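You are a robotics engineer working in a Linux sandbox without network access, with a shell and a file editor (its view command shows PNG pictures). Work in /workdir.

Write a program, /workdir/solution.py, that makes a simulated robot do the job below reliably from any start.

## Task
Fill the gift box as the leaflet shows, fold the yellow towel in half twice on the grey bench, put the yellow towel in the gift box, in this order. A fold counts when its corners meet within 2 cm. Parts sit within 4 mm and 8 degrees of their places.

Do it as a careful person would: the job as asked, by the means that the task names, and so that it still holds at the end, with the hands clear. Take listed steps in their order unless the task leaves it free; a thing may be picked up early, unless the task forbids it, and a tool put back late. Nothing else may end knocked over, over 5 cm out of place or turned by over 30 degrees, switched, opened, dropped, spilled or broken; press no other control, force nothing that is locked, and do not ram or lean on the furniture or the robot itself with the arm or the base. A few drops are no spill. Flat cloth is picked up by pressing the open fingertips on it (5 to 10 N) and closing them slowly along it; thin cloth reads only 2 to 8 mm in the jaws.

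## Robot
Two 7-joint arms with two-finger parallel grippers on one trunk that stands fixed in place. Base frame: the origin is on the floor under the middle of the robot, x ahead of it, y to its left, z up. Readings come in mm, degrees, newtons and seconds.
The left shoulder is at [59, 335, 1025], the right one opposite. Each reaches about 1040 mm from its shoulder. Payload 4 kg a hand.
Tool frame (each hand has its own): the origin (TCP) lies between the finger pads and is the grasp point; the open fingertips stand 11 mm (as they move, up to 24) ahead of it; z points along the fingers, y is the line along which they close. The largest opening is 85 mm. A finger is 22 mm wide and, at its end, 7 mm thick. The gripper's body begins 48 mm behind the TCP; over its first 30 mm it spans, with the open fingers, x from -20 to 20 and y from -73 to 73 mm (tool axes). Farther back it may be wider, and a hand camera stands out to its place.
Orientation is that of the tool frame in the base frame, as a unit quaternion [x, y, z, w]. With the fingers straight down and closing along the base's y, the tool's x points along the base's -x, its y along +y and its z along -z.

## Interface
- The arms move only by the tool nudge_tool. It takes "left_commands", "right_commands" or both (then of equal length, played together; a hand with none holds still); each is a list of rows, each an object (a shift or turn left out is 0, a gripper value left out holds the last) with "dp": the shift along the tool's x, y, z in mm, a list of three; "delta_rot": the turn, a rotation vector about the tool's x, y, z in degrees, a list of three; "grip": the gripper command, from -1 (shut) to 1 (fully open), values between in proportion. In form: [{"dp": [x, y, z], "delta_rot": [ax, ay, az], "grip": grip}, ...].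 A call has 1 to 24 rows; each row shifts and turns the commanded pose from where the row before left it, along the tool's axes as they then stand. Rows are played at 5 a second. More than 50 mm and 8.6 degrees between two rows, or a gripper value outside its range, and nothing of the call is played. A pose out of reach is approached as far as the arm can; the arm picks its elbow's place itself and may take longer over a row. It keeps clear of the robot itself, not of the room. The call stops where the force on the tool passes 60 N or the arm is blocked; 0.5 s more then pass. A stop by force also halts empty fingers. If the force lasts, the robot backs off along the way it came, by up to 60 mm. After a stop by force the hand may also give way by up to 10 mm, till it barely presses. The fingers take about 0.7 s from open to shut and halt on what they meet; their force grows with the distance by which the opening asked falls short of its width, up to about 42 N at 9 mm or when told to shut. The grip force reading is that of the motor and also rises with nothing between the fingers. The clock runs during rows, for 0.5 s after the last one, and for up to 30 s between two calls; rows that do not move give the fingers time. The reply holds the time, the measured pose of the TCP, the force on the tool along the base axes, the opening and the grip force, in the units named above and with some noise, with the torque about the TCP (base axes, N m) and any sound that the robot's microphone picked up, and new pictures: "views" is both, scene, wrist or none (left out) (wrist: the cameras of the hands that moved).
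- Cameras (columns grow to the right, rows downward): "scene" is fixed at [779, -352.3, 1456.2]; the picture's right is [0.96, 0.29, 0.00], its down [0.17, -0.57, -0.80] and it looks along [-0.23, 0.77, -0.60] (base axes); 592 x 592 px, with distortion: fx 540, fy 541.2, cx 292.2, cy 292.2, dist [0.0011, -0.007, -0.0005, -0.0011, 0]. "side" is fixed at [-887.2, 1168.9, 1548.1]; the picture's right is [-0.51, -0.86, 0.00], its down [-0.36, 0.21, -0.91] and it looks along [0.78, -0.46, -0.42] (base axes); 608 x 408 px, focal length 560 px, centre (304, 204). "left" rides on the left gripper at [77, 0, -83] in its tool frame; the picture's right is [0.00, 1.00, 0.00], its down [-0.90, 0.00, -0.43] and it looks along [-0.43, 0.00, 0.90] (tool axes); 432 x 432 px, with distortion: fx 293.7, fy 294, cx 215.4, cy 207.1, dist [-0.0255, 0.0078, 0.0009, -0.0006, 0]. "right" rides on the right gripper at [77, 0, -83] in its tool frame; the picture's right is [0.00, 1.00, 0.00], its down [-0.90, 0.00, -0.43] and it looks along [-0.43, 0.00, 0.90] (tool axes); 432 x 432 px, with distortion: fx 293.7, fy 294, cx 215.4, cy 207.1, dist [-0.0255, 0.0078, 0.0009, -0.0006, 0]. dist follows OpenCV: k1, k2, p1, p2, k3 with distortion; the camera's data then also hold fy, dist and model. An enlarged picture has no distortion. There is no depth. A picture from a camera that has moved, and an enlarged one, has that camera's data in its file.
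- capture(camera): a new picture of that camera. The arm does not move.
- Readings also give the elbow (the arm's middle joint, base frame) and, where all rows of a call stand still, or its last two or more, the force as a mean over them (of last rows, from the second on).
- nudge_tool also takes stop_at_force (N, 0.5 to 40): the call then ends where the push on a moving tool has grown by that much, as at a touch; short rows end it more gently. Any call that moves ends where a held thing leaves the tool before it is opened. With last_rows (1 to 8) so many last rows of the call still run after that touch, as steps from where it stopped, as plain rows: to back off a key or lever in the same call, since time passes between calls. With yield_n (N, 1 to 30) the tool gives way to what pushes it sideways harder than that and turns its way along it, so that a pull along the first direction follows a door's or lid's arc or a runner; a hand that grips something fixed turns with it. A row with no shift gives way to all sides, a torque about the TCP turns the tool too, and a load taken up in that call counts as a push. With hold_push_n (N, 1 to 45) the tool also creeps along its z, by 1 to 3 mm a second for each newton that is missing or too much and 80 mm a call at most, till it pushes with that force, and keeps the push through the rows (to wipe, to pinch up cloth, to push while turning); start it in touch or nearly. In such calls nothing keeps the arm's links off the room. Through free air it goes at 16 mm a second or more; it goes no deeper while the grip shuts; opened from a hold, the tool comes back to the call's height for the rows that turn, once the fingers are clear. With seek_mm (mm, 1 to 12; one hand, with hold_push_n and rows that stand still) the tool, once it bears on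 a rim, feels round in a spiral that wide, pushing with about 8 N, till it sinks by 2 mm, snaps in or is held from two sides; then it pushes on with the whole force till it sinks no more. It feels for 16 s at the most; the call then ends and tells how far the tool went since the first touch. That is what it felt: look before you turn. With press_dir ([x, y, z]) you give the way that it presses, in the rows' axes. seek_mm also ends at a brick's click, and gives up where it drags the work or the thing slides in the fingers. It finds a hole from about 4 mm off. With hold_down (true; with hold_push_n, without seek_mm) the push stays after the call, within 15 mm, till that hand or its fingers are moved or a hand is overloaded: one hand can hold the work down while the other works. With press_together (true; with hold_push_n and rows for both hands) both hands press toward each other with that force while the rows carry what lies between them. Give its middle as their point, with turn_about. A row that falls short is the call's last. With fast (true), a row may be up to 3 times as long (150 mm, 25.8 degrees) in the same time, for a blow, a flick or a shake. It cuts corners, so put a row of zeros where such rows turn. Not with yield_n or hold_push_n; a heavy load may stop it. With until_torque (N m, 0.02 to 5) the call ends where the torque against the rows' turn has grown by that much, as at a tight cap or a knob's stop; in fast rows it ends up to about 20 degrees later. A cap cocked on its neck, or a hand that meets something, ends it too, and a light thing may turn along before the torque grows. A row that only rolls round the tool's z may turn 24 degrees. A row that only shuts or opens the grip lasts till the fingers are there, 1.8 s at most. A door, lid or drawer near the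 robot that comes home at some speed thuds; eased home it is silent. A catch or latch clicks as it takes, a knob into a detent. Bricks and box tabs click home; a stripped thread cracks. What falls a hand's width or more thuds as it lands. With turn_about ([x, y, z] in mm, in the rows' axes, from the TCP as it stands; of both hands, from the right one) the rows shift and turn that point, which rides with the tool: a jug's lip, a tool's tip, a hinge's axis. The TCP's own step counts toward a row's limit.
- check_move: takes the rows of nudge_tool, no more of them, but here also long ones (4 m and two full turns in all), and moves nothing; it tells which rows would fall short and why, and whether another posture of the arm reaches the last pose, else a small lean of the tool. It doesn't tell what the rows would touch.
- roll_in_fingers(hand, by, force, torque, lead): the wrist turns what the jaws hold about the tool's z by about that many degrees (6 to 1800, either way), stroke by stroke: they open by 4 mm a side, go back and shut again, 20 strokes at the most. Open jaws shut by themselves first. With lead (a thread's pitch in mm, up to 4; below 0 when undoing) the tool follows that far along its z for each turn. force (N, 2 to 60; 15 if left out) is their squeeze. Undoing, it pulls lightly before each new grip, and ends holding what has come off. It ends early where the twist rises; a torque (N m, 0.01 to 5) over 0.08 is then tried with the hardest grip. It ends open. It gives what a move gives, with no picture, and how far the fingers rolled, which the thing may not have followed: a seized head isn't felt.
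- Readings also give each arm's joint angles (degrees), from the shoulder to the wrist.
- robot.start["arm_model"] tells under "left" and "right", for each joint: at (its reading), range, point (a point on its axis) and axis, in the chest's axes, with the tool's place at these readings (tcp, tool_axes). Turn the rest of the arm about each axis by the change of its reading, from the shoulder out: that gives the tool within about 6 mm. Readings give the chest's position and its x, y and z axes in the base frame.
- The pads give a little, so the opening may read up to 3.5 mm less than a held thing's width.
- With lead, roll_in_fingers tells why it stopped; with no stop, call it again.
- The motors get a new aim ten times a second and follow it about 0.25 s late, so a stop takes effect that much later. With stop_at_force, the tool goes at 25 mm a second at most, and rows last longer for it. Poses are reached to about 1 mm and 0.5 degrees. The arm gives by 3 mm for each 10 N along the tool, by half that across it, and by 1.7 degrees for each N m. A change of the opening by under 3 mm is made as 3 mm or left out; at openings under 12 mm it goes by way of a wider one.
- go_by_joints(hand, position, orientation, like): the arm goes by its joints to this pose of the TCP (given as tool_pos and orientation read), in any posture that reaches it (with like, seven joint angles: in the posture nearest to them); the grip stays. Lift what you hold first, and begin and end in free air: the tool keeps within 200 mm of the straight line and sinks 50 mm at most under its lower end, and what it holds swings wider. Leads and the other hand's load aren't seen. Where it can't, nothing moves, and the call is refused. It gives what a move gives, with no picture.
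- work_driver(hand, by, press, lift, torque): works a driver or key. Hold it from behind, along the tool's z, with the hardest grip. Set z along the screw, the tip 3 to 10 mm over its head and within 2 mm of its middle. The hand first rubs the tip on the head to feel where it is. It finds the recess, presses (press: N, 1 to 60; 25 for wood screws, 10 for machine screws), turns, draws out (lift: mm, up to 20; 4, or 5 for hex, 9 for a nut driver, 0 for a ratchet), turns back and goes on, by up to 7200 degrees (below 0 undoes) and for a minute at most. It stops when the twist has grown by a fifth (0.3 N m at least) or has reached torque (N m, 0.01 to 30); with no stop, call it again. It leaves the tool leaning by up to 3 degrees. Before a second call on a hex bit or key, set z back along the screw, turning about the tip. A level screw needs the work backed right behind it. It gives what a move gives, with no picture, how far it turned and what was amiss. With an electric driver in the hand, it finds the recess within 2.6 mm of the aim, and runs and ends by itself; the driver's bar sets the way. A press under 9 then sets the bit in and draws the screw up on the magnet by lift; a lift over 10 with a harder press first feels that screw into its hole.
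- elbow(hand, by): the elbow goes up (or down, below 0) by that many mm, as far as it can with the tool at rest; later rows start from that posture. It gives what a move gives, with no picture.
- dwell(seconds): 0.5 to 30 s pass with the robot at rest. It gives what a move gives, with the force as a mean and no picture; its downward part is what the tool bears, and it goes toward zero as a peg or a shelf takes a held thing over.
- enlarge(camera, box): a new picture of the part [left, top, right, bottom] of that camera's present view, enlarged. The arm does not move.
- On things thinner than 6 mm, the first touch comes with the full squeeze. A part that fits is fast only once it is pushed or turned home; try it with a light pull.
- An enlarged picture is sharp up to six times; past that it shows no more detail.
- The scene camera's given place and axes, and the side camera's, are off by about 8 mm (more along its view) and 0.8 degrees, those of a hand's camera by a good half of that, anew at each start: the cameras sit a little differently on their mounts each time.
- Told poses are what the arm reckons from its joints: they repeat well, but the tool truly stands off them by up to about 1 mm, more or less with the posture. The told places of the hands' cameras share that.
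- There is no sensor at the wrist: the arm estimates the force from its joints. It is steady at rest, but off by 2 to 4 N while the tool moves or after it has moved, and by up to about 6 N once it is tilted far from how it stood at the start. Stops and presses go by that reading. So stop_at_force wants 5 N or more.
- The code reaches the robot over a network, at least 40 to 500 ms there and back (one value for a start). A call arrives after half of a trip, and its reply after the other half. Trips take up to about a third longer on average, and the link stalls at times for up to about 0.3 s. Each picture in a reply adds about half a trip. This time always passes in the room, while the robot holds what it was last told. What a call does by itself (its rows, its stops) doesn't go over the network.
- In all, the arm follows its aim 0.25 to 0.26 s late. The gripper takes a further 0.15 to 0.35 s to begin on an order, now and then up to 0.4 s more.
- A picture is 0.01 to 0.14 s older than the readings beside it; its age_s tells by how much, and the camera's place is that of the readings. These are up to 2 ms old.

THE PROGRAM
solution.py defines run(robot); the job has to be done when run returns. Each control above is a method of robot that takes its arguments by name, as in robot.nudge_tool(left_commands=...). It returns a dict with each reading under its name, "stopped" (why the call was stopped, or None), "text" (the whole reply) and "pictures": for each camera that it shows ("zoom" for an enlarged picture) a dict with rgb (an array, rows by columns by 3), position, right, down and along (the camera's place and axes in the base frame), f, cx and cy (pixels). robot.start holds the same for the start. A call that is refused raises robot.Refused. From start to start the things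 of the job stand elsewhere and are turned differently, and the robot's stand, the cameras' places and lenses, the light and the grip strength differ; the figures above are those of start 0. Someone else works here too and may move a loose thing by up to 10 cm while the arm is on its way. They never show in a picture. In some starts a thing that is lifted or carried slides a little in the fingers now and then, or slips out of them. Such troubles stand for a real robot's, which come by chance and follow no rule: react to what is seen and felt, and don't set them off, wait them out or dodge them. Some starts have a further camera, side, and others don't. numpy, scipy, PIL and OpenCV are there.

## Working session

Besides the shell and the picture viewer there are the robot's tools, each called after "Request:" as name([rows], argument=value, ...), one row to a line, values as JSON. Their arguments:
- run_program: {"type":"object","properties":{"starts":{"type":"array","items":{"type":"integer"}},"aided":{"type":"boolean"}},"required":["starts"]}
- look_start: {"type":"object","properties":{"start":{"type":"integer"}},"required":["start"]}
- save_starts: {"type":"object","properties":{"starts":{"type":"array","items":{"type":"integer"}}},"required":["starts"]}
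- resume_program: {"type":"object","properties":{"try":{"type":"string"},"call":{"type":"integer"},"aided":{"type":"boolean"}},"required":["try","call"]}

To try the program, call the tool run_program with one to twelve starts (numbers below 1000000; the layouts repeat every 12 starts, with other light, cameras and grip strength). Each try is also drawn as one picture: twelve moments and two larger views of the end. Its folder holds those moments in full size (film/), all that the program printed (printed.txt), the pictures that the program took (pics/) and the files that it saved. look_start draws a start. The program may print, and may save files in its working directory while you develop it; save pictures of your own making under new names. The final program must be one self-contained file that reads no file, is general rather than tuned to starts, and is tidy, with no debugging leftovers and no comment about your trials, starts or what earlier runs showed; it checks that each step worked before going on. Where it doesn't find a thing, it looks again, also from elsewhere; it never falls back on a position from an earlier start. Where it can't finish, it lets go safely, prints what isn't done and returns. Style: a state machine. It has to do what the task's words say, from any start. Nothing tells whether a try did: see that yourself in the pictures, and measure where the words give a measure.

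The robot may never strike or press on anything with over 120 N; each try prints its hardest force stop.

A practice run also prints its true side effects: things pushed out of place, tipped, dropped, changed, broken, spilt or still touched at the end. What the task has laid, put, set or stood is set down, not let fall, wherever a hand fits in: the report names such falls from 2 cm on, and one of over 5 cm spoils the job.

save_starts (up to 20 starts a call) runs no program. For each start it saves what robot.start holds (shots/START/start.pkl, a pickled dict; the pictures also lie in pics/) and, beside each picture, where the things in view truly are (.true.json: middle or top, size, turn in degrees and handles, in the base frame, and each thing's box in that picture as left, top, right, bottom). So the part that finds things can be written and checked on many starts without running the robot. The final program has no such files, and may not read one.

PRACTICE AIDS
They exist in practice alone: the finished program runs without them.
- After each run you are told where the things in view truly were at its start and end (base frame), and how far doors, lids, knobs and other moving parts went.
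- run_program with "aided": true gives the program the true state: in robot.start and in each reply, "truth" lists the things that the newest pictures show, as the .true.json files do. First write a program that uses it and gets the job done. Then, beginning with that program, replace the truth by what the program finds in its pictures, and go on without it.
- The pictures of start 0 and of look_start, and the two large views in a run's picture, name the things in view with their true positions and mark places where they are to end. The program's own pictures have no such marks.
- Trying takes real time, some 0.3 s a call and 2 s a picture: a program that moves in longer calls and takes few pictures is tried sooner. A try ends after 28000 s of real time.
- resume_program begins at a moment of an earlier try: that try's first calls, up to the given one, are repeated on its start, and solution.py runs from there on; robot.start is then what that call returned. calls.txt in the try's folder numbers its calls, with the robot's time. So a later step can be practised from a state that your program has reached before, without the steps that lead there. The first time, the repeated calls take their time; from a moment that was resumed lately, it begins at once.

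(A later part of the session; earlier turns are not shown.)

```bash
cd /workdir/dev; wc -l m_*.py; cat m_cloth.py
```

```text
   119 m_box.py
   459 m_cloth.py
    91 m_col.py
   109 m_geo.py
    50 m_hand.py
     7 m_head.py
   266 m_job.py
    92 m_job1.py
   112 m_kin.py
   142 m_out.py
   335 m_pack.py
   408 m_part.py
   140 m_plan.py
   254 m_rig.py
  2584 total


# ---------------------------------------------------------------- handling the towel

ALONG, AWAY = heading(0), heading(90)
# In the second fold the inner layers come out longer than the outer ones. To share that excess between the
# corners, the first fold is laid this far to the left, and the second one stops this far short.
HEM_SHIFT, EDGE_SHORT = 10.0, 9.0
ONCE_FOLDED, TWICE_FOLDED = np.array([283.0, 211.0]), np.array([146.0, 213.0])
# The folded towel is gripped this far from its corners, with its hem standing out this far over the bench's edge.
HOLD, OVERHANG = 58.0, 32.0
# The fingertips' way with it as (y, z, pitch): up from the bench's edge, and down along the bay.
LIFTING = ((3, 18, 28), (15, 48, 45), (53, 98, 65), (113, 153, 80), (163, 218, 88), (163, 300, 88))
LAYING = ((92, 300, 88), (100, 180, 88), (72, 148, 85), (5, 95, 75), (-45, 56, 65), (-75, 30, 55))


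def fingertip(R):
    """The lowest edge of the shut fingertips, in the tool's frame."""
    return np.array([np.clip(-63 * R[2, 0], -11, 11), 0.0, 24.0])


def touching(arm, touch, R, about=None, span=708.0):
    """The pose with the fingertips at `touch`, leaned from R about the axis no more than the arm's reach demands."""
    about = np.cross(level(touch - arm.kin.shoulder), UP) if about is None else about
    for lean in sorted(range(-85, 86), key=abs):
        leaned = turn(about, lean) @ R
        pose = Pose(touch - leaned @ fingertip(leaned), leaned)
        if leaned[2, 2] < 0 and 258 < arm.kin.span(pose) < span:
            return pose
    raise Trouble(f"the {arm.name} hand cannot reach the towel")


def flat_tool(pitch, yaw, side):
    """Fingers that close on the faces of level cloth: pointing along y but for the yaw, then pitched down."""
    return turn(ALONG, -pitch) @ frame(heading(90 + yaw), heading(90 + yaw + 90 * side))


def upward(pose):
    """The way along the closing line from the lower finger to the upper one."""
    return pose.R[:, 1] * np.sign(pose.R[2, 1])


class Pinch:
    """Where and how a hand takes up cloth: the pose at the touch, the opening, and its drift per mm of closing."""

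    def __init__(self, pose, opening, drift=np.zeros(3), clear=20.0):
        self.pose, self.opening, self.drift, self.clear = pose, opening, drift, clear

    @classmethod
    def at_corner(cls, arm, tip, camera_side, lean=0.0):
        R = tool_down(camera_side, lean)
        pose = touching(arm, at_height(tip.p + 16 * tip.inward, 0), R, R[:, 1], 712)
        return cls(pose, 48.0, R[:, 1] * np.clip(1.41 * R[:, 1] @ tip.inward, -1, 1) * 0.42, 22.0 if tip.flaw < 1 else 45.0)

    @classmethod
    def across(cls, arm, edge, inward, R, about, bite=38.0, drift=0.0, clear=20.0):
        """One finger comes down beside the edge, the other one `bite` inside it."""
        pose = touching(arm, at_height(edge + inward * (bite - 12) / 2, 0), R, about, 718)
        return cls(pose, bite + 12, inward * drift, clear)


class Cloth:
    """Both hands' work on the towel, in the free lane between the board and the box."""

    def __init__(self, rig, box, board, obstacles):
        self.rig, self.left, self.right, self.board, self.obstacles = rig, rig.left, rig.right, board, obstacles
        rim = resample(box.apply(Solid(BOX).corners()[:4]), 5.0)
        board_edge, box_edge = board.apply(Board.pieces[0][0].corners())[:, 0].max(), rim[rim[:, 1] < 270, 0].min(initial=320)
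        self.bounds = board_edge, box_edge
        self.lane = Pose([min(max(box_edge - 200, board_edge + 150, -10), box_edge - 165), 0.0, 0.0])
        self.edge = Pose([min(box_edge - 97, 150), -OVERHANG, 0.0])
        self.missed = []
        note('LANE', self.lane.p[0], np.array(self.bounds))  #D

    def spot(self, x, y, z):
        return self.lane.apply([x, y, z])

    def grasp(self, arm):
        return arm.pose.apply(fingertip(arm.pose.R))

    def apart(self):
        return norm(self.grasp(self.left) - self.grasp(self.right))

    def holding(self, *arms):
        if any(arm.width < 1.3 for arm in arms):
            raise Trouble("the towel slipped from the fingers")

    def stand_by(self):
        """The right hand waits before the bench with the front of the lane in its camera's view."""
        pose = Pose(self.spot(175, -60, 170), tool_down(135, 38))
        if self.right.misses(pose):
            self.rig.travel(self.right, pose, opening=50.0)

    def see(self, arm, z=4.0):
        """The towel's outline at this height, as this hand's camera sees it."""
        return outline(self.rig.look(arm.name), z, self.board)

    def survey(self, x=0.0, z=4.0):
        self.rig.travel(self.left, Pose(self.spot(x, 95, 325), tool_down(90, 18)), opening=85.0)
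        return self.see(self.left, z)

    def make_room(self):
        self.rig.travel(self.left, Pose(self.spot(-280, 130, 280), tool_down(90, 10)))

    def part_arms(self):
        """Takes the empty hands out of each other's way."""
        self.lift_empty_hands()
        for arm, step in 2 * [(self.left, self.make_room), (self.right, lambda: self.rig.travel(self.right, RIGHT_PARKED))]:
            if arm not in self.busy():
                with contextlib.suppress(Trouble):
                    step()

    def has_room(self, pinch, other):
        """Whether the pinch keeps clear of the things on the bench, and of the other hand at this pose."""
        return (clearance(pinch.pose.shifted(4 * UP).apply(hand_points(pinch.opening)), self.obstacles, 2.0) > 1
                and all(hands_gap(pinch.pose.shifted(z * UP), other) > 26 for z in (0, 40, 80)))

    def pinch(self, pinches, push=7.0):
        """Presses the open fingertips on the cloth and closes them slowly along it."""
        rig = self.rig
        for arm, pinch in pinches.items():
            rig.travel(arm, pinch.pose.shifted((pinch.clear + 55) * UP), [pinch.pose], opening=pinch.opening)
        rig.go({arm: [pinch.pose.shifted(pinch.clear * UP)] for arm, pinch in pinches.items()})
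        rows = {}
        for arm, pinch in pinches.items():
            rig.move({arm: [pinch.pose.backed(finger_reach(pinch.opening) - 24).shifted(-3 * UP)]}, speed=25, stop_at_force=5)
            openings = [*np.linspace(pinch.opening, 12, 7), 0.0]
            rows[f"{arm.name}_commands"] = [
                {"grip": grip_command(b), "dp": (pinch.pose.R.T @ pinch.drift * (a - max(b, 6)) + [0, 0, 0.01]).tolist()}
                for a, b in zip(openings, openings[1:])] + [{}] * 3
        if rig.call("nudge_tool", **rows, hold_push_n=push)["stopped"]:
            rig.grip(list(pinches), 0.0, 0.0, 0.0, hold_push_n=push)
        for arm in pinches:
            arm.opening = 0.0
            note('PINCH', arm.name, 'w', arm.width, self.grasp(arm).round(), 'lean', angle_between(arm.pose.R[:, 2], -UP), near_corner(rig, self.grasp(arm)), hands_gap(self.left.pose, self.right.pose))  #D
        empty = [self.grasp(arm) for arm in pinches if arm.width < 1.3]
        self.missed = self.missed + empty if empty else []
        if empty:
            self.let_go(*pinches)
            raise Trouble("the fingers did not get hold of the towel")

    def let_go(self, *arms):
        self.rig.grip(arms, 50.0)
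        self.rig.move({arm: [arm.pose.backed(45).shifted(15 * UP), arm.pose.backed(70).shifted(60 * UP)] for arm in arms})

    def two_hands(self, frame, left_x, right_x, way, speed=180.0, facing=40.0):
        """Both hands carry the towel through (y, z, left lean, right lean), their cameras turned inward by `facing`."""
        ahead, axis = azimuth(frame.R[:, 1]), frame.R[:, 0]
        left = [touching(self.left, frame.apply([left_x, y, z]), tool_down(ahead - facing, lean, ahead), axis) for y, z, lean, _ in way]
        right = [touching(self.right, frame.apply([right_x, y, z]), tool_down(ahead + facing, lean, ahead), axis, 712) for y, z, _, lean in way]
        self.rig.go({self.left: left, self.right: right}, speed=speed)
        self.holding(self.left, self.right)

    def busy(self):
        """The hands that hold the towel."""
        return [arm for arm in (self.left, self.right) if arm.opening == 0 and arm.width > 1.3]

    def lift_empty_hands(self):
        for arm in (self.left, self.right):
            if arm not in self.busy() and arm.pose.p[2] < 75:
                self.let_go(arm)

    def set_down(self):
        """Lowers whatever the hands hold into the lane and lets go."""
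        held, ways = self.busy(), {}
        self.lift_empty_hands()
        if len(held) == 1:
            self.part_arms()
        for arm in held:
            x = 0 if len(held) == 1 else 90 if arm is self.right else -90
            tip = self.grasp(arm)
            high = max(tip[2], 60) if self.bounds[0] < tip[0] < self.bounds[1] else 420
            ways[arm] = [arm.pose.shifted((high - tip[2]) * UP),
                         *(touching(arm, self.spot(x, y, z), tool_down(90)) for y, z in ((100, high), (190, 45)))]
        if held:
            self.rig.move(ways, speed=150.0)
            self.let_go(*held)

    # Opening out

    def free_tips(self, ring):
        return [t for t in tips(ring) if -10 < t.p[1] < 350 and t.angle < 150
                and clearance(at_height(t.p + 16 * t.inward, 4)[None], self.obstacles) > 1]

    def tell(self, found):  #D
        held = self.grasp(self.right)  #D
        note('TIPS', ' '.join(f'({t.p[0]:.0f},{t.p[1]:.0f} f{t.flaw:.1f} d{norm(t.p - held):.0f} {near_corner(self.rig, t.p)})' for t in found))  #D

    def pinch_left(self, tip, low=20.0, high=160.0, lean=0.0):
        return Pinch.at_corner(self.left, tip, np.clip(wrap(azimuth(tip.inward) - 90) + 90, low, high), lean)

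    def pinch_right(self, tip):
        outward = azimuth(tip.p - self.right.kin.shoulder)
        return Pinch.at_corner(self.right, tip, outward + np.clip(wrap(azimuth(tip.inward) - outward), -2, 18))

    def pinch_top(self, ring):
        R = tool_down(90)
        return Pinch(touching(self.left, at_height(ring.mean(axis=0), 0), R, R[:, 1]), 42.0, clear=55.0)

    def best_tip(self, ring):
        """The pinch for the tip of the heap that looks most like a corner; None if the hand gets at none."""
        found = sorted(self.free_tips(ring), key=lambda t: t.flaw + 6 * sum(norm(level(t.p - p)) < 40 for p in self.missed))
        self.tell(found)  #D
        return next((pinch for pinch in map(self.pinch_left, found) if self.has_room(pinch, self.right.pose)), None)

    def one_hand(self, way, speed=200.0):
        """The left hand carries the towel along the lane through (y, z)."""
        self.rig.go({self.left: [touching(self.left, self.spot(-15, y, z), tool_down(60, 8, 90)) for y, z in way]}, speed=speed)
        self.holding(self.left)

    def wipe_end(self, short):
        """The left hand draws the hanging towel over the bench's edge, so that its lowest corner trails; returns the pinch for it."""
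        self.rig.go({self.left: [self.left.pose.shifted(130 * UP)]})
        if abs(self.left.joints[2]) > 20:
            self.rig.call("elbow", hand="left", by=100)
        self.one_hand([(130, 400), (60, 520)], 240.0)
        self.one_hand([(-70, 520), (-70, 170), (150, 130) if short else (200, 170)], 200.0)
        stages, sidesteps = [(200, 170), (255, 200), (335, 200), (350, 270)][0 if short else 1:], [-85.0]
        while True:
            ring, found = self.see(self.right), None
            if ring[:, 1].min() > 12 or not stages:
                found = [t for t in self.free_tips(ring) if t.p[1] < min(ring[:, 1].min() + 30, 185)]
                self.tell(found)  #D
                for pinch in map(self.pinch_right, sorted(found, key=lambda t: t.p[1] + 5 * min(t.flaw, 4))):
                    if self.has_room(pinch, self.left.pose):
                        return pinch
            if found and sidesteps:
                self.rig.go({self.left: [self.left.pose.shifted(sidesteps.pop() * ALONG)]}, speed=160.0)
            elif stages and found != []:
                self.one_hand([stages.pop(0)], 160.0)
            else:
                raise Trouble("no end of the towel lies free")

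    def stretch(self):
        """Lifts the towel in both hands and draws them apart until it pulls; returns how far apart they are."""
        ways = {arm: [arm.pose.shifted(60 * UP)] for arm in (self.left, self.right) if arm.pose.p[2] < 150}
        if self.left not in ways:
            ways[self.right] = [self.right.pose.shifted([max(0, self.left.pose.p[0] + 130 - self.right.pose.p[0]), -15, 60])]
        elif self.apart() < 230:
            ways[self.left] = [self.left.pose.shifted(60 * UP - 35 * ALONG)]
        self.rig.go(ways)
        width = max(self.apart(), 190.0)
        self.two_hands(self.lane, 140 - width, 140, [(110, 300, 0, 40), (60, 440, 5, 38)])
        away = self.left.pose.shifted(min(0, width - 455) * ALONG)
        for _ in range(3):
            taut = self.rig.move({self.left: [away]}, speed=24.0, stop_at_force=5)
            note('TAUT', width, self.apart(), taut and taut[:7], self.left.width, self.right.width, cs(self.rig))  #D
            if taut:
                self.rig.move({self.left: [self.left.pose.shifted(8 * ALONG)]})
            if self.apart() > 222:
                break
        self.holding(self.left, self.right)
        return self.apart()

    def lay_wide(self, width):
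        """Wipes the stretched towel over the bench's edge, lays its hanging corners in front and frees the left hand."""
        depth, slack = np.interp(width, [300, 455], [330, 215]), np.interp(width, [300, 455], [0, 35])
        self.two_hands(self.lane, 160 - width, 160 - slack, [(-65, 400, 0, 25), (-65, depth - 70, 0, 15),
                                                             (170, depth - 80, 0, 40), (235, depth - 145, 0, 45)], 170.0)
        self.rig.go({self.left: [touching(self.left, self.spot(max(180 - width, -170), 265, 55), tool_down(60))],
                     self.right: [touching(self.right, self.spot(160, 235, depth - 145), tool_down(95, 45, 90), ALONG, 712)]}, speed=150.0)
        self.let_go(self.left)

    def next_corner(self):
        """Brings the left hand near the corner that shares a short hem with the one in the right hand; returns its pinch, or None."""
        held = self.grasp(self.right)
        found = [t for t in self.free_tips(self.survey(-40)) if t.p[1] < held[1] - 50]
        self.tell(found)  #D
        found = [t for t in found if 110 < norm(t.p - held) < SHORT + 5 and t.p[0] < held[0] - 20 and t.flaw < 2.5]
        for tip in sorted(found, key=lambda t: t.flaw + (norm(t.p - held) < 170)):
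            for side, lean in ((140, -15), (140, -28), (170, -28), (175, -40)):
                pinch = self.pinch_left(tip, side, side + 10, lean)
                if self.has_room(pinch, self.right.pose):
                    self.rig.travel(self.left, pinch.pose.shifted(170 * UP - 70 * ALONG), [pinch.pose], opening=pinch.opening)
                    return pinch
        return None

    def front_corners(self, ring):
        """A pinch for each hand, if two corners lie free in front, well apart; else None."""
        a, b = near_end(ring)
        if a and max(a.flaw, b.flaw) < 1 and b.p[0] - a.p[0] > 190 and 0 < b.p[1] < 140 and a.p[1] > 0:
            left, right = self.pinch_left(a), self.pinch_right(b)
            if self.has_room(left, right.pose) and self.has_room(right, left.pose):
                return {self.left: left, self.right: right}
        return None

    def lay_aside(self):
        self.rig.go({self.right: [touching(self.right, self.spot(120, 230, 45), tool_down(120))]})
        self.let_go(self.right)

    def lay_flat(self, width):
        """Wipes the towel, held by a short hem, over the bench's edge and lays it down with the other hem in front."""
        half = width / 2
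        self.two_hands(self.lane, -half, half, [(-60, 440, 15, 35), (-60, 290, 10, 25), (90, 255, 15, 35), (235, 215, 20, 55),
                                                (270, 155, 20, 62), (230, 135, 15, 55), (185, 85, 5, 45), (170, 35, 0, 42)], 150.0)
        self.let_go(self.left, self.right)

    def slide(self, hem, goal, inside, **pressing):
        """The left hand's fingertips press lightly on the towel, this far inside its hem, and take the hem to the goal."""
        arm = self.left
        pose = touching(arm, hem.apply([0, inside, 0]), hem.R @ tool_down(90))
        self.rig.travel(arm, pose.shifted(85 * UP), [pose], opening=70.0)
        self.rig.go({arm: [pose.shifted(38 * UP)]})
        self.rig.move({arm: [pose.shifted(-10 * UP)]}, speed=25.0, stop_at_force=5)
        self.rig.move({arm: [goal * hem.inverse() * arm.pose]}, speed=70.0, **pressing)
        self.rig.move({arm: [arm.pose.shifted(70 * UP)]})

    def slide_forward(self, a, b):
        """Draws the flat towel's hem, from a to b, to the front of the lane."""
        self.slide(Pose(level(a + b) / 2, turn(UP, azimuth(b - a))), Pose(self.spot(0, 26, 0)), 35.0, hold_push_n=4)

    # Folding

    def take_hem(self, a, b):
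        """Takes the near hem by its ends a and b."""
        along = unit(level(b - a))
        inward = np.cross(UP, along)
        ahead = azimuth(inward)
        self.pinch({self.left: Pinch.across(self.left, a + 14 * along, inward, tool_down(ahead - 90, 2, ahead), inward),
                    self.right: Pinch.across(self.right, b - 14 * along, inward, tool_down(ahead + 90, 2, ahead), along)})
        note('TOOK', a, b, cs(self.rig))  #D
        half = self.apart() / 2
        self.two_hands(self.lane, -half, half, [(50, 50, 0, 10), (50, 200, 0, 30)], 200.0, 90.0)
        return half

    def lay_half(self, half):
        """Wipes the hanging towel over the bench's edge and lays its lower half flat; returns the frame of its hem, or None."""
        self.two_hands(self.lane, -half, half, [(50, 330, 10, 35), (10, 400, 15, 35)], 200.0, 90.0)
        self.two_hands(self.lane, -half, half, [(-60, 400, 15, 25), (-60, 270, 10, 15), (90, 235, 10, 35), (255, 228, 5, 60)], 150.0, 90.0)
        self.two_hands(self.lane, -half, half, [(272, 180, -15, 62)], 100.0, 90.0)
        hem = self.lower_hem(Pose(self.spot(0, 40, 0)), 50.0)
        return hem if hem and abs(azimuth(hem.R[:, 0])) < 7 and hem.p[1] > 12 else None

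    def corner_near(self, arm, spot, leeway):
        found = [t for t in tips(self.see(arm)) if norm(level(t.p - spot)) < leeway and t.flaw < 3]
        note('CORNER', arm.name, [(t.p[:2].round(1).tolist(), round(float(t.flaw), 1), t.runs, near_corner(self.rig, t.p)) for t in found])  #D
        return min(found, key=lambda t: t.flaw, default=None)

    def lower_hem(self, expected, leeway, both=False):
        """The frame at the middle of the hem that lies on the bench, from its corners as the hands' cameras see them."""
        ends = expected.apply([[-SHORT / 2, 0, 0], [SHORT / 2, 0, 0]])
        left = self.corner_near(self.left, ends[0], leeway)
        right = both and self.corner_near(self.right, ends[1], leeway)
        if right:
            ends = np.array([left.p if left else ends[0], right.p])
            return Pose(level(ends.mean(axis=0)), turn(UP, azimuth(ends[1] - ends[0])))
        if left:
            along = expected.R[:, 0] if both else left.squareness()
            return Pose(level(left.p + along * SHORT / 2), turn(UP, azimuth(along)))
        return None

    def release_frame(self, half, hem):
        """The frame in which to let go of the upper hem, so that it falls on the lower one.

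        It falls farther from a deep grip; such a grip reads thicker, and has left the lower hem farther back."""
        lows = np.clip(hem.apply([[-SHORT / 2, 0, 0], [SHORT / 2, 0, 0]])[:, 1], 25, 65)
        left, right = 0.3 * (lows - 47) + 7.7 * (np.clip([self.left.width, self.right.width], 3.1, 4.0) - 3.8) - [4.5, 3.5]
        return hem * Pose([-HEM_SHIFT, (left + right) / 2, 0], turn(UP, azimuth([2 * half, right - left, 0])))

    def fold_down(self, half, hem):
        """Lays the hem in the hands on the one on the bench, which it looks at again on the way."""
        for i, way in enumerate(([(190, 160, -15, 55), (160, 135, -10, 45), (120, 100, 0, 35)], [(75, 55, 0, 25)], [(45, 32, 0, 20)], [(27, 22, 0, 15)])):
            if i:
                hem = self.lower_hem(hem, 25.0, both=i > 1) or hem
            note('HEM', hem.apply([[-140, 0, 0], [140, 0, 0]])[:, :2], cs(self.rig))  #D
            self.two_hands(self.release_frame(half, hem), -half, half, way, 110.0, 90.0)
        note('LOW', self.grasp(self.left).round(), self.grasp(self.right).round(), cs(self.rig))  #D
        self.slip_out([self.left, self.right], hem.R @ [0, -20, 12], 50.0)
        note('GAP1', gaps(self.rig, 1))  #D

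    def slip_out(self, arms, shift, opening):
        """Opens the fingers while they move off the cloth's edge, and lifts them."""
        self.rig.move({arm: [arm.pose.shifted(shift * [0.4, 0.4, 0.25]), arm.pose.shifted(shift)] for arm in arms}, speed=40.0, opening=opening)
        self.rig.move({arm: [arm.pose.shifted(40 * UP), arm.pose.shifted(40 * UP).backed(55)] for arm in arms})

    def fold_again(self, ring):
        """Takes the right edge of the folded towel in both hands and lays it on the left one."""
        left, right, frame = self.left, self.right, Oblong(ring).frame
        near_left, near_right, far_right = (bounding_corner(ring, frame, ways) for ways in ((-1, -1), (1, -1), (1, 1)))
        goal = near_left + frame.R @ [EDGE_SHORT, -3, 0]
        way, side = unit(goal - near_right), unit(far_right - near_right)
        middle, inward = (near_right + goal) / 2, np.cross(UP, side)
        edges, shy = {left: far_right - 24 * side, right: near_right + 14 * side}, np.clip(-0.2 * (near_left[0] + 140), 0, 10)

        def axes(tilt, lean):
            return turn(-inward, lean) @ tool_down(azimuth(side), tilt, azimuth(inward))

        def path(arm, turns, span):
            r = (middle - edges[arm]) @ way
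            arc = [(45, 25), (80, 70), (r, r - 38), (r + 45, 72), (2 * r - 33, 36)]
            return [touching(arm, edges[arm] + d * way + z * UP, axes(*pair), inward, span) for (d, z), pair in zip(arc, turns)]

        note('EDGES', near_left, near_right, far_right, cs(self.rig))  #D
        self.pinch({left: Pinch.across(left, edges[left], inward, axes(7, 0), inward, drift=0.5),
                    right: Pinch.across(right, edges[right], inward, axes(7, 20), inward, drift=0.5)})
        note('TOOK', cs(self.rig))  #D
        self.rig.go({left: path(left, [(5, 0)] + [(0, 0)] * 4, 708),
                     right: path(right, [(5, 25), (0, 30), (5, 33), (10 + shy, 32), (15 + shy, 30)], 716)}, speed=100.0)
        self.holding(left, right)
        note('LOW', self.grasp(self.left).round(), self.grasp(self.right).round(), cs(self.rig))  #D
        self.slip_out([left, right], 45 * way + 5 * UP, 55.0)
        note('GAP2', gaps(self.rig, 2))  #D

    # Carrying

    def see_stack(self, x):
        """The outline of the twice folded towel, which is expected at x, from right above it."""
        ring = self.survey(x - self.lane.p[0], 14.0)
        return ring if abs(ring[:, 0].mean() - x) < 45 else self.survey(ring[:, 0].mean() - self.lane.p[0], 14.0)

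    def is_at_edge(self, stack):
        x, y, _ = stack.frame.apply([HOLD, 0, 0])
        return abs(azimuth(stack.frame.R[:, 0])) < 7 and abs(y + OVERHANG + 6) < 11 and abs(x - HOLD + TWICE_FOLDED[0] / 2 - self.edge.p[0]) < 30

    def slide_to_edge(self, stack):
        """Slides the folded towel until its open end stands out over the bench's edge, where fingers fit round it."""
        self.slide(stack.frame * Pose([stack.size[0] / 2, 0, 0]), self.edge, 85.0)

    def ways_into(self, bay, x):
        """The hand's ways from the hem at x into the bay, best first: the frame it lays along, and its poses."""
        arm, ways = self.left, []
        for end, yaw, side in itertools.product((bay, bay * spun(180)), range(-20, 31, 10), (-1, 1)):
            places = [(Pose([x, 0, 0]), ALONG, step) for step in LIFTING]
            about = unit(np.cross(level(end.p - arm.kin.shoulder), UP)) + 2 * end.R[:, 0]
            places += [(end * Pose([HOLD - TWICE_FOLDED[0] / 2, 0, 0]), about, step) for step in LAYING]
            wished = [place.R @ flat_tool(pitch, yaw, side) for place, _, (_, _, pitch) in places]
            with contextlib.suppress(Trouble):
                poses = [touching(arm, place.apply([0, y, z]), R, about, 714) for (place, about, (y, z, _)), R in zip(places, wished)]
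                run = arm.kin.follow(densely([poses[0].shifted([0, -45, -20]), *poses]), arm.joints)
                if run:
                    ways.append((run[0] + 6 * max(turn_between(pose.R, R) for pose, R in zip(poses, wished)) + abs(yaw), end, poses))
        return [way[1:] for way in sorted(ways, key=lambda way: way[0])]

    def take_stack(self, stack, bay):
        """Grips all layers of the overhanging hem by their faces; returns the frame to lay along and the way there."""
        arm, rig = self.left, self.rig
        for end, (grip, *way) in self.ways_into(bay, stack.frame.apply([HOLD, 0, 0])[0])[:6]:
            wide = grip.shifted(4 * AWAY - 22 * upward(grip))
            rig.travel(arm, wide.shifted(-55 * AWAY), [wide], opening=85.0)
            if rig.reaches(arm, [wide, grip, *way]):
                rig.go({arm: [wide]}, speed=60.0)
                step = (grip.R.T @ (grip.p - wide.p) / 5).tolist()
                rig.call("nudge_tool", left_commands=[{"dp": step, "grip": grip_command(mm)} for mm in np.linspace(72, 20, 5)] + [{"grip": -1}])
                arm.opening = 0.0
                note('STACK', arm.width, gaps(rig, 2))  #D
                self.holding(arm)
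                return end, way
        raise Trouble("the arm finds no way to carry the towel")

    def lay_in(self, end, way):
        """Lets the folded towel hang from the fingers, and lays it along the bay with its closed end first."""
        arm, rig = self.left, self.rig
        for leg in (way[:len(LIFTING) - 1], way[len(LIFTING) - 1:len(LIFTING)], way[len(LIFTING):]):
            rig.go({arm: leg}, speed=120.0, spin=30.0)
            note('LEG', arm.width, self.grasp(arm).round(), gaps(rig, 2))  #D
            self.holding(arm)
        rig.move({arm: [arm.pose.shifted(d * upward(arm.pose)) for d in (8, 14)]}, speed=40.0, opening=38.0)
        rig.move({arm: [arm.pose.shifted(end.R @ step) for step in ([0, -28, 10], [0, -45, 70])]}, speed=50.0)
        note('GAP3', gaps(rig, 2), end.local(corners(rig)).round() if corners(rig) is not None else '')  #D
```

```bash
cd /workdir/dev; cat m_job.py; cat m_kin.py
```

```text
# ---------------------------------------------------------------- the job

MOST_STEPS, MOST_SETBACKS = 260, 36


class Job:
    """The state machine. Each state does one step, checks it, and returns the next state."""

    def __init__(self, robot):
        self.rig = Rig(robot, BENCH)
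        self.packing, self.cloth = Packing(self.rig), None
        self.plan = self.ring = self.hem = self.laid = None
        self.rounds = self.retaken = self.spreads = self.folds = 0
        self.towel_in = False

    def run(self):
        state, setbacks = self.prepare, []
        for _ in range(MOST_STEPS):
            note('STATE', state.__name__)  #D
            try:
                state = state()
            except Exception as trouble:
                note('TROUBLE', state.__name__, trouble if isinstance(trouble, Trouble) else traceback.format_exc())  #D
                print(f"Setback in {state.__name__}: {trouble}.")
                setbacks.append(trouble)
                state = self.recovery(state, trouble)
            if state is None or len(setbacks) > MOST_SETBACKS:
                break
        if state:
            self.let_go()
            print(f"Stopped. Not done: {'; '.join(self.undone()) or 'the last check'}. Last setback: {(setbacks or ['none'])[-1]}.")
        else:
            print("Done: the parts are in their places, and the towel lies folded twice in the box.")

    def undone(self):
        left = [f"the {part.title} is not in its place" for part in PARTS if part not in self.packing.seated]
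        return left + ["the towel is not folded twice"] * (self.folds < 2) + ["the towel is not in the box"] * (not self.towel_in)

    def recovery(self, state, trouble):
        """The state that follows a setback in this one."""
        if state in (self.prepare, self.prepare_right):
            return self.prepare
        if self.packing.holds():
            return {self.put_in: self.aim_again, self.put_down: self.lower_here}.get(state, self.put_down)
        if self.cloth:
            return self.part_arms if isinstance(trouble, Blocked) else self.free_hands
        return self.look_again

    def let_go(self):
        """Sets down what the hands hold, and lifts them clear."""
        for step in (self.put_down, self.lower_here):
                if self.packing.holds():
                    step()
            self.cloth.set_down() if self.cloth else self.packing.back_off()

    # Filling the box

    def prepare(self):
        self.rig.travel(self.rig.right, RIGHT_PARKED)
        self.packing.find_box()
        self.packing.box = self.packing.calibrate(self.rig.left)
        return self.prepare_right

    def prepare_right(self):
        self.packing.see_board()
        self.packing.calibrate(self.rig.right)
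        self.rig.travel(self.rig.right, RIGHT_PARKED)
        return self.choose

    def look_again(self):
        self.packing.back_off()
        self.packing.take_stock()
        return self.choose

    def choose(self):
        packing = self.packing
        part = packing.next_part()
        if part is None:
            return self.check_parts
        if part not in packing.loose:
            packing.take_stock()
            return self.choose
        self.plan = packing.plan(part)
        return self.take

    def take(self):
        part, move, into_pocket = self.plan
        try:
            self.packing.take(part, move)
        except Trouble:
            self.packing.shun(part, move.grasp)
            raise
        return self.put_in if into_pocket else self.set_aside

    def put_in(self):
        self.packing.insert(self.plan[1].put, 0.6)
        return self.choose

    def aim_again(self):
        """Finds the box anew with the part in the hand, and tries its pocket once more."""
        packing = self.packing
        packing.shun(packing.part, self.plan[1].grasp)
        packing.back_off()
        packing.find_box()
        reach = packing.way_to(alike(packing.part, packing.box * seat(packing.part)))
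        if reach is None:
            return self.put_down
        packing.insert(reach, 0.28)
        return self.choose

    def set_aside(self):
        self.packing.set_aside(self.plan[1].put)
        return self.choose

    def put_down(self):
        self.packing.back_off()
        self.packing.put_down()
        return self.choose

    def lower_here(self):
        self.packing.lower_here()
        return self.choose

    def check_parts(self):
        self.packing.check_box()
        if self.packing.next_part():
            return self.choose
        return None if self.towel_in else self.find_lane

    # Opening the towel out

    def find_lane(self):
        packing = self.packing
        packing.take_stock()
        packing.heap = []
        self.cloth = Cloth(self.rig, packing.box, packing.board, packing.obstacles())
        return self.look_at_towel

    def part_arms(self):
        self.cloth.part_arms()
        return self.free_hands

    def free_hands(self):
        """Sets the towel down after a setback. Folds that the hands did not disturb are kept."""
        if self.cloth.busy():
            self.folds = 0
        self.cloth.set_down()
        return (self.look_at_towel, self.check_once, self.check_twice)[self.folds]

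    def look_at_towel(self):
        self.folds = 0
        self.cloth.stand_by()
        self.ring = self.cloth.survey()
        self.hem = near_hem(self.ring)
        note('NEAR', self.hem and np.array(self.hem), cs(self.rig))  #D
        if self.hem is None:
            return self.take_corners
        return self.fold_once if max(end[1] for end in self.hem) < 44 and min(end[1] for end in self.hem) > 5 else self.slide_forward

    def take_ends(self):
        """The left hand lifts the towel by a tip, and the right one takes the end that hangs lowest."""
        cloth = self.cloth
        self.rounds, self.spreads, self.folds = self.rounds + 1, 0, 0
        pinch = cloth.best_tip(self.ring) if self.rounds % 5 and len(cloth.missed) < 3 else None
        cloth.pinch({cloth.left: pinch or cloth.pinch_top(self.ring)})
        cloth.pinch({cloth.right: cloth.wipe_end(short=pinch is None)})
        return self.spread

    def take_corners(self):
        """Takes a towel that is nearly open by two corners at once, where they lie free; not twice in a row."""
        pinches = self.cloth.front_corners(self.ring) if self.spreads and self.retaken < self.rounds else None
        if pinches is None:
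            return self.take_ends
        self.retaken, self.spreads = self.rounds, 1
        self.cloth.pinch(pinches)
        return self.spread

    def spread(self):
        """Stretches the towel; lays it flat if it hangs by a short hem, else the left hand goes on to the next corner."""
        cloth = self.cloth
        width = cloth.stretch()
        if width < SHORT + 5 and self.spreads:
            cloth.lay_flat(width)
            return self.look_at_towel
        cloth.lay_wide(width)
        self.spreads += 1
        pinch = cloth.next_corner() if self.spreads < 3 else None
        if pinch is None:
            cloth.lay_aside()
            return self.look_at_towel
        cloth.pinch({cloth.left: pinch})
        return self.spread

    def slide_forward(self):
        self.cloth.slide_forward(*self.hem)
        return self.look_at_towel

    # Folding it and putting it in

    def fold_once(self):
        half = self.cloth.take_hem(*self.hem)
        hem = self.cloth.lay_half(half) or self.cloth.lay_half(half)
        if hem is None:
            raise Trouble("the towel's lower half does not lie flat")
        self.cloth.fold_down(half, hem)
        return self.check_once

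    def check_once(self):
        self.cloth.stand_by()
        self.ring = self.cloth.survey(z=7.0)
        sheet = Oblong(self.ring)
        if not sheet.measures(ONCE_FOLDED, 4.5):
            return self.take_ends
        self.folds = 1
        return self.fold_twice

    def fold_twice(self):
        self.cloth.fold_again(self.ring)
        self.folds = 2
        self.ring = self.ring - 70 * ALONG
        return self.check_twice

    def check_twice(self):
        self.rig.travel(self.rig.right, RIGHT_PARKED)
        self.ring = self.cloth.see_stack(self.ring[:, 0].mean())
        stack = Oblong(self.ring)
        if not stack.measures(TWICE_FOLDED, 5.0 if stack.frame.p[1] > 0 else 10.0):
            self.folds = 0
            return self.check_once
        return self.put_towel_in if self.cloth.is_at_edge(stack) else self.slide_to_edge

    def slide_to_edge(self):
        self.cloth.slide_to_edge(Oblong(self.ring))
        self.ring = self.ring + (self.cloth.edge.p[0] - self.ring[:, 0].mean()) * ALONG
        return self.check_twice

    def put_towel_in(self):
        self.packing.find_box()
        self.laid, way = self.cloth.take_stack(Oblong(self.ring), self.packing.box * BAY)
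        self.folds = 0
        self.cloth.lay_in(self.laid, way)
        return self.check_towel

    def check_towel(self):
        view = self.packing.find_box()
        self.ring = outline(view, 18.0)
        inside = (np.abs((self.packing.box * BAY).local(self.ring)[:, :2]) < BAY_SIZE / 2 + 10).all()
        stack = Oblong(self.laid.local(self.ring))
        note('INSIDE', inside, np.abs((self.packing.box * BAY).local(self.ring)[:, :2]).max(axis=0))  #D
        self.towel_in = stack.measures(TWICE_FOLDED, 10.0, 20.0) and inside
        if not self.towel_in:
            return self.take_out
        self.folds, self.cloth = 2, None
        return self.check_parts

    def take_out(self):
        self.cloth.pinch({self.rig.left: self.cloth.pinch_top(self.ring)})
        return self.free_hands


def run(robot):
    Job(robot).run()


# ---------------------------------------------------------------- arm kinematics

def turns_about(axis, rad):
    """A stack of rotation matrices about the y (1) or z (2) axis."""
    c, s = np.cos(rad), np.sin(rad)
    i, j = (0, 1) if axis == 2 else (2, 0)
    R = np.zeros(np.shape(rad) + (3, 3))
    R[..., axis, axis] = 1
    R[..., i, i], R[..., i, j], R[..., j, i], R[..., j, j] = c, -s, s, c
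    return R


class Kinematics:
    """The arm as a ball shoulder, an elbow and a ball wrist; good to a few degrees."""

    SWIVELS = np.radians(np.arange(-80, 81, 10))

    def __init__(self, model, chest):
        point, axis, tcp = chest.apply(model["point"]), np.array(model["axis"]) @ chest.R.T, chest.apply(model["tcp"])
        self.facing = chest.R
        self.shoulder = at_height(point[0], point[1][2])
        self.upper, self.fore = norm(point[3] - self.shoulder), norm(point[5] - point[3])
        self.hand = norm(tcp - point[5])
        self.sign = np.ones(7)
        self.sign[0::2] = np.sign([axis[0][2], axis[2] @ (point[3] - point[1]),
                                   axis[4] @ (point[5] - point[3]), axis[6] @ (tcp - point[5])])
        self.low, self.high = np.array(model["range"], float).T

    def span(self, pose):
        """How far the wrist is from the shoulder."""
        return norm(pose.backed(self.hand).p - self.shoulder)

    def postures(self, pose):
        """Joint angles, elbow places and swivel angles of the postures that reach the pose."""
        wrist = pose.p - self.hand * pose.R[:, 2]
        span = norm(wrist - self.shoulder)
        if not 230 < span < self.upper + self.fore - 8:
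            return np.zeros((0, 7)), np.zeros((0, 3)), np.zeros(0)
        line = (wrist - self.shoulder) / span
        above = unit(UP - line * line[2])
        along = (span ** 2 + self.upper ** 2 - self.fore ** 2) / (2 * span)
        out = np.outer(np.cos(self.SWIVELS), above) + np.outer(np.sin(self.SWIVELS), np.cross(line, above))
        elbow = self.shoulder + along * line + math.sqrt(self.upper ** 2 - along ** 2) * out
        a, b = unit(elbow - self.shoulder) @ self.facing, unit(wrist - elbow) @ self.facing
        found = []
        for back in (1, -1):
            q1, q2 = np.arctan2(back * a[:, 1], back * a[:, 0]), back * np.arccos(a[:, 2])
            R = turns_about(2, q1) @ turns_about(1, q2)
            f = np.einsum("nji,nj->ni", R, b)
            q3, q4 = np.arctan2(f[:, 1], f[:, 0]), np.arccos(f[:, 2])
            R = R @ turns_about(2, q3) @ turns_about(1, q4)
            W = R.transpose(0, 2, 1) @ self.facing.T @ (pose.R * [-1, -1, 1])
            for flip in (1, -1):
                q5 = np.arctan2(flip * W[:, 1, 2], flip * W[:, 0, 2])
                q6 = flip * np.arccos(np.clip(W[:, 2, 2], -1, 1))
                q7 = np.arctan2(flip * W[:, 2, 1], -flip * W[:, 2, 0])
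                found.append(np.degrees(np.column_stack([q1, q2, q3, q4, q5, q6, q7])) * self.sign)
        return np.vstack(found), np.tile(elbow, (4, 1)), np.tile(np.degrees(self.SWIVELS), 4)

    def slack(self, q):
        return np.minimum(q - self.low, self.high - q).min(axis=-1)

    def strain(self, q, swivel):
        """Low for postures with the elbow up, the wrist bent the usual way and the joints far from their ends."""
        return (np.abs(swivel) * 0.5 + 0.15 * np.abs(q[:, 2]) + 0.1 * np.abs(q[:, 4]) + 0.05 * np.abs(q[:, 6])
                + 3 * np.maximum(0, 18 - self.slack(q)) + np.maximum(0, np.abs(q[:, 2]) - 85) + 0.7 * (q[:, 5] < 0) * np.abs(q[:, 4]))

    def follow(self, poses, near=None, bound=False):
        """The best unbroken run of postures through the poses, as (strain, joint angles); None if there is none.

        It begins preferably near the given joint angles or, if `bound`, right at them."""
        cost = runs = None
        for pose in poses:
            q, elbow, swivel = self.postures(pose)
            ok = (self.slack(q) > 2) & (elbow[:, 2] > self.shoulder[2] - 60) & (np.abs(q[:, 4]) < 120)
            if not ok.any():
                return None
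            q, own = q[ok], self.strain(q[ok], swivel[ok]) / len(poses)
            if runs is None:
                jump = 0.0 if near is None else np.abs(q - near).max(axis=1)
                cost = own + np.where(bound & (jump > 35), np.inf, 0.3 * jump)
                runs = q[:, None]
                continue
            jump = np.abs(q[:, None] - runs[None, :, -1]).max(axis=2)
            total = cost[None] + np.where(jump < 50, 0.1 * jump, np.inf)
            best = total.argmin(axis=1)
            cost = total.min(axis=1) + own
            runs = np.concatenate([runs[best], q[:, None]], axis=1)
        return (float(cost.min()), runs[cost.argmin()]) if np.isfinite(cost.min()) else None

    def tool(self, q):
        """The tool's pose at these joint angles."""
        R, p = self.facing, self.shoulder
        for i, a in enumerate(np.radians(np.asarray(q) * self.sign)):
            R = R @ turns_about(1 if i % 2 else 2, a)
            if i % 2:
                p = p + R[:, 2] * (self.upper, self.fore, self.hand)[i // 2]
        return Pose(p, R * [-1, -1, 1])

    def stations(self, start, end, height):
        """Postures on a way round from one to another: the arm rises, turns its wrist up there, and comes down again."""
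        bearing = azimuth(self.facing.T @ (self.tool(start).p + self.tool(end).p - 2 * self.shoulder))
        raised, lifters = [self.sign[0] * bearing, 10.0, 0.0, 85.0], np.eye(7)[1::2]
        posts = np.array([start, [*raised, *start[4:]], [*raised, *end[4:]], end])
        for a, b in zip(posts, posts[1:]):
            for q in np.linspace(a, b, math.ceil(np.abs(b - a).max() / 50) + 1)[1:]:
                for _ in range(25):
                    if self.tool(q).p[2] < height:
                        q = q + 3 * unit([self.tool(q + step).p[2] - self.tool(q).p[2] for step in lifters]) @ lifters
                yield np.clip(q, self.low + 5, self.high - 5)
```

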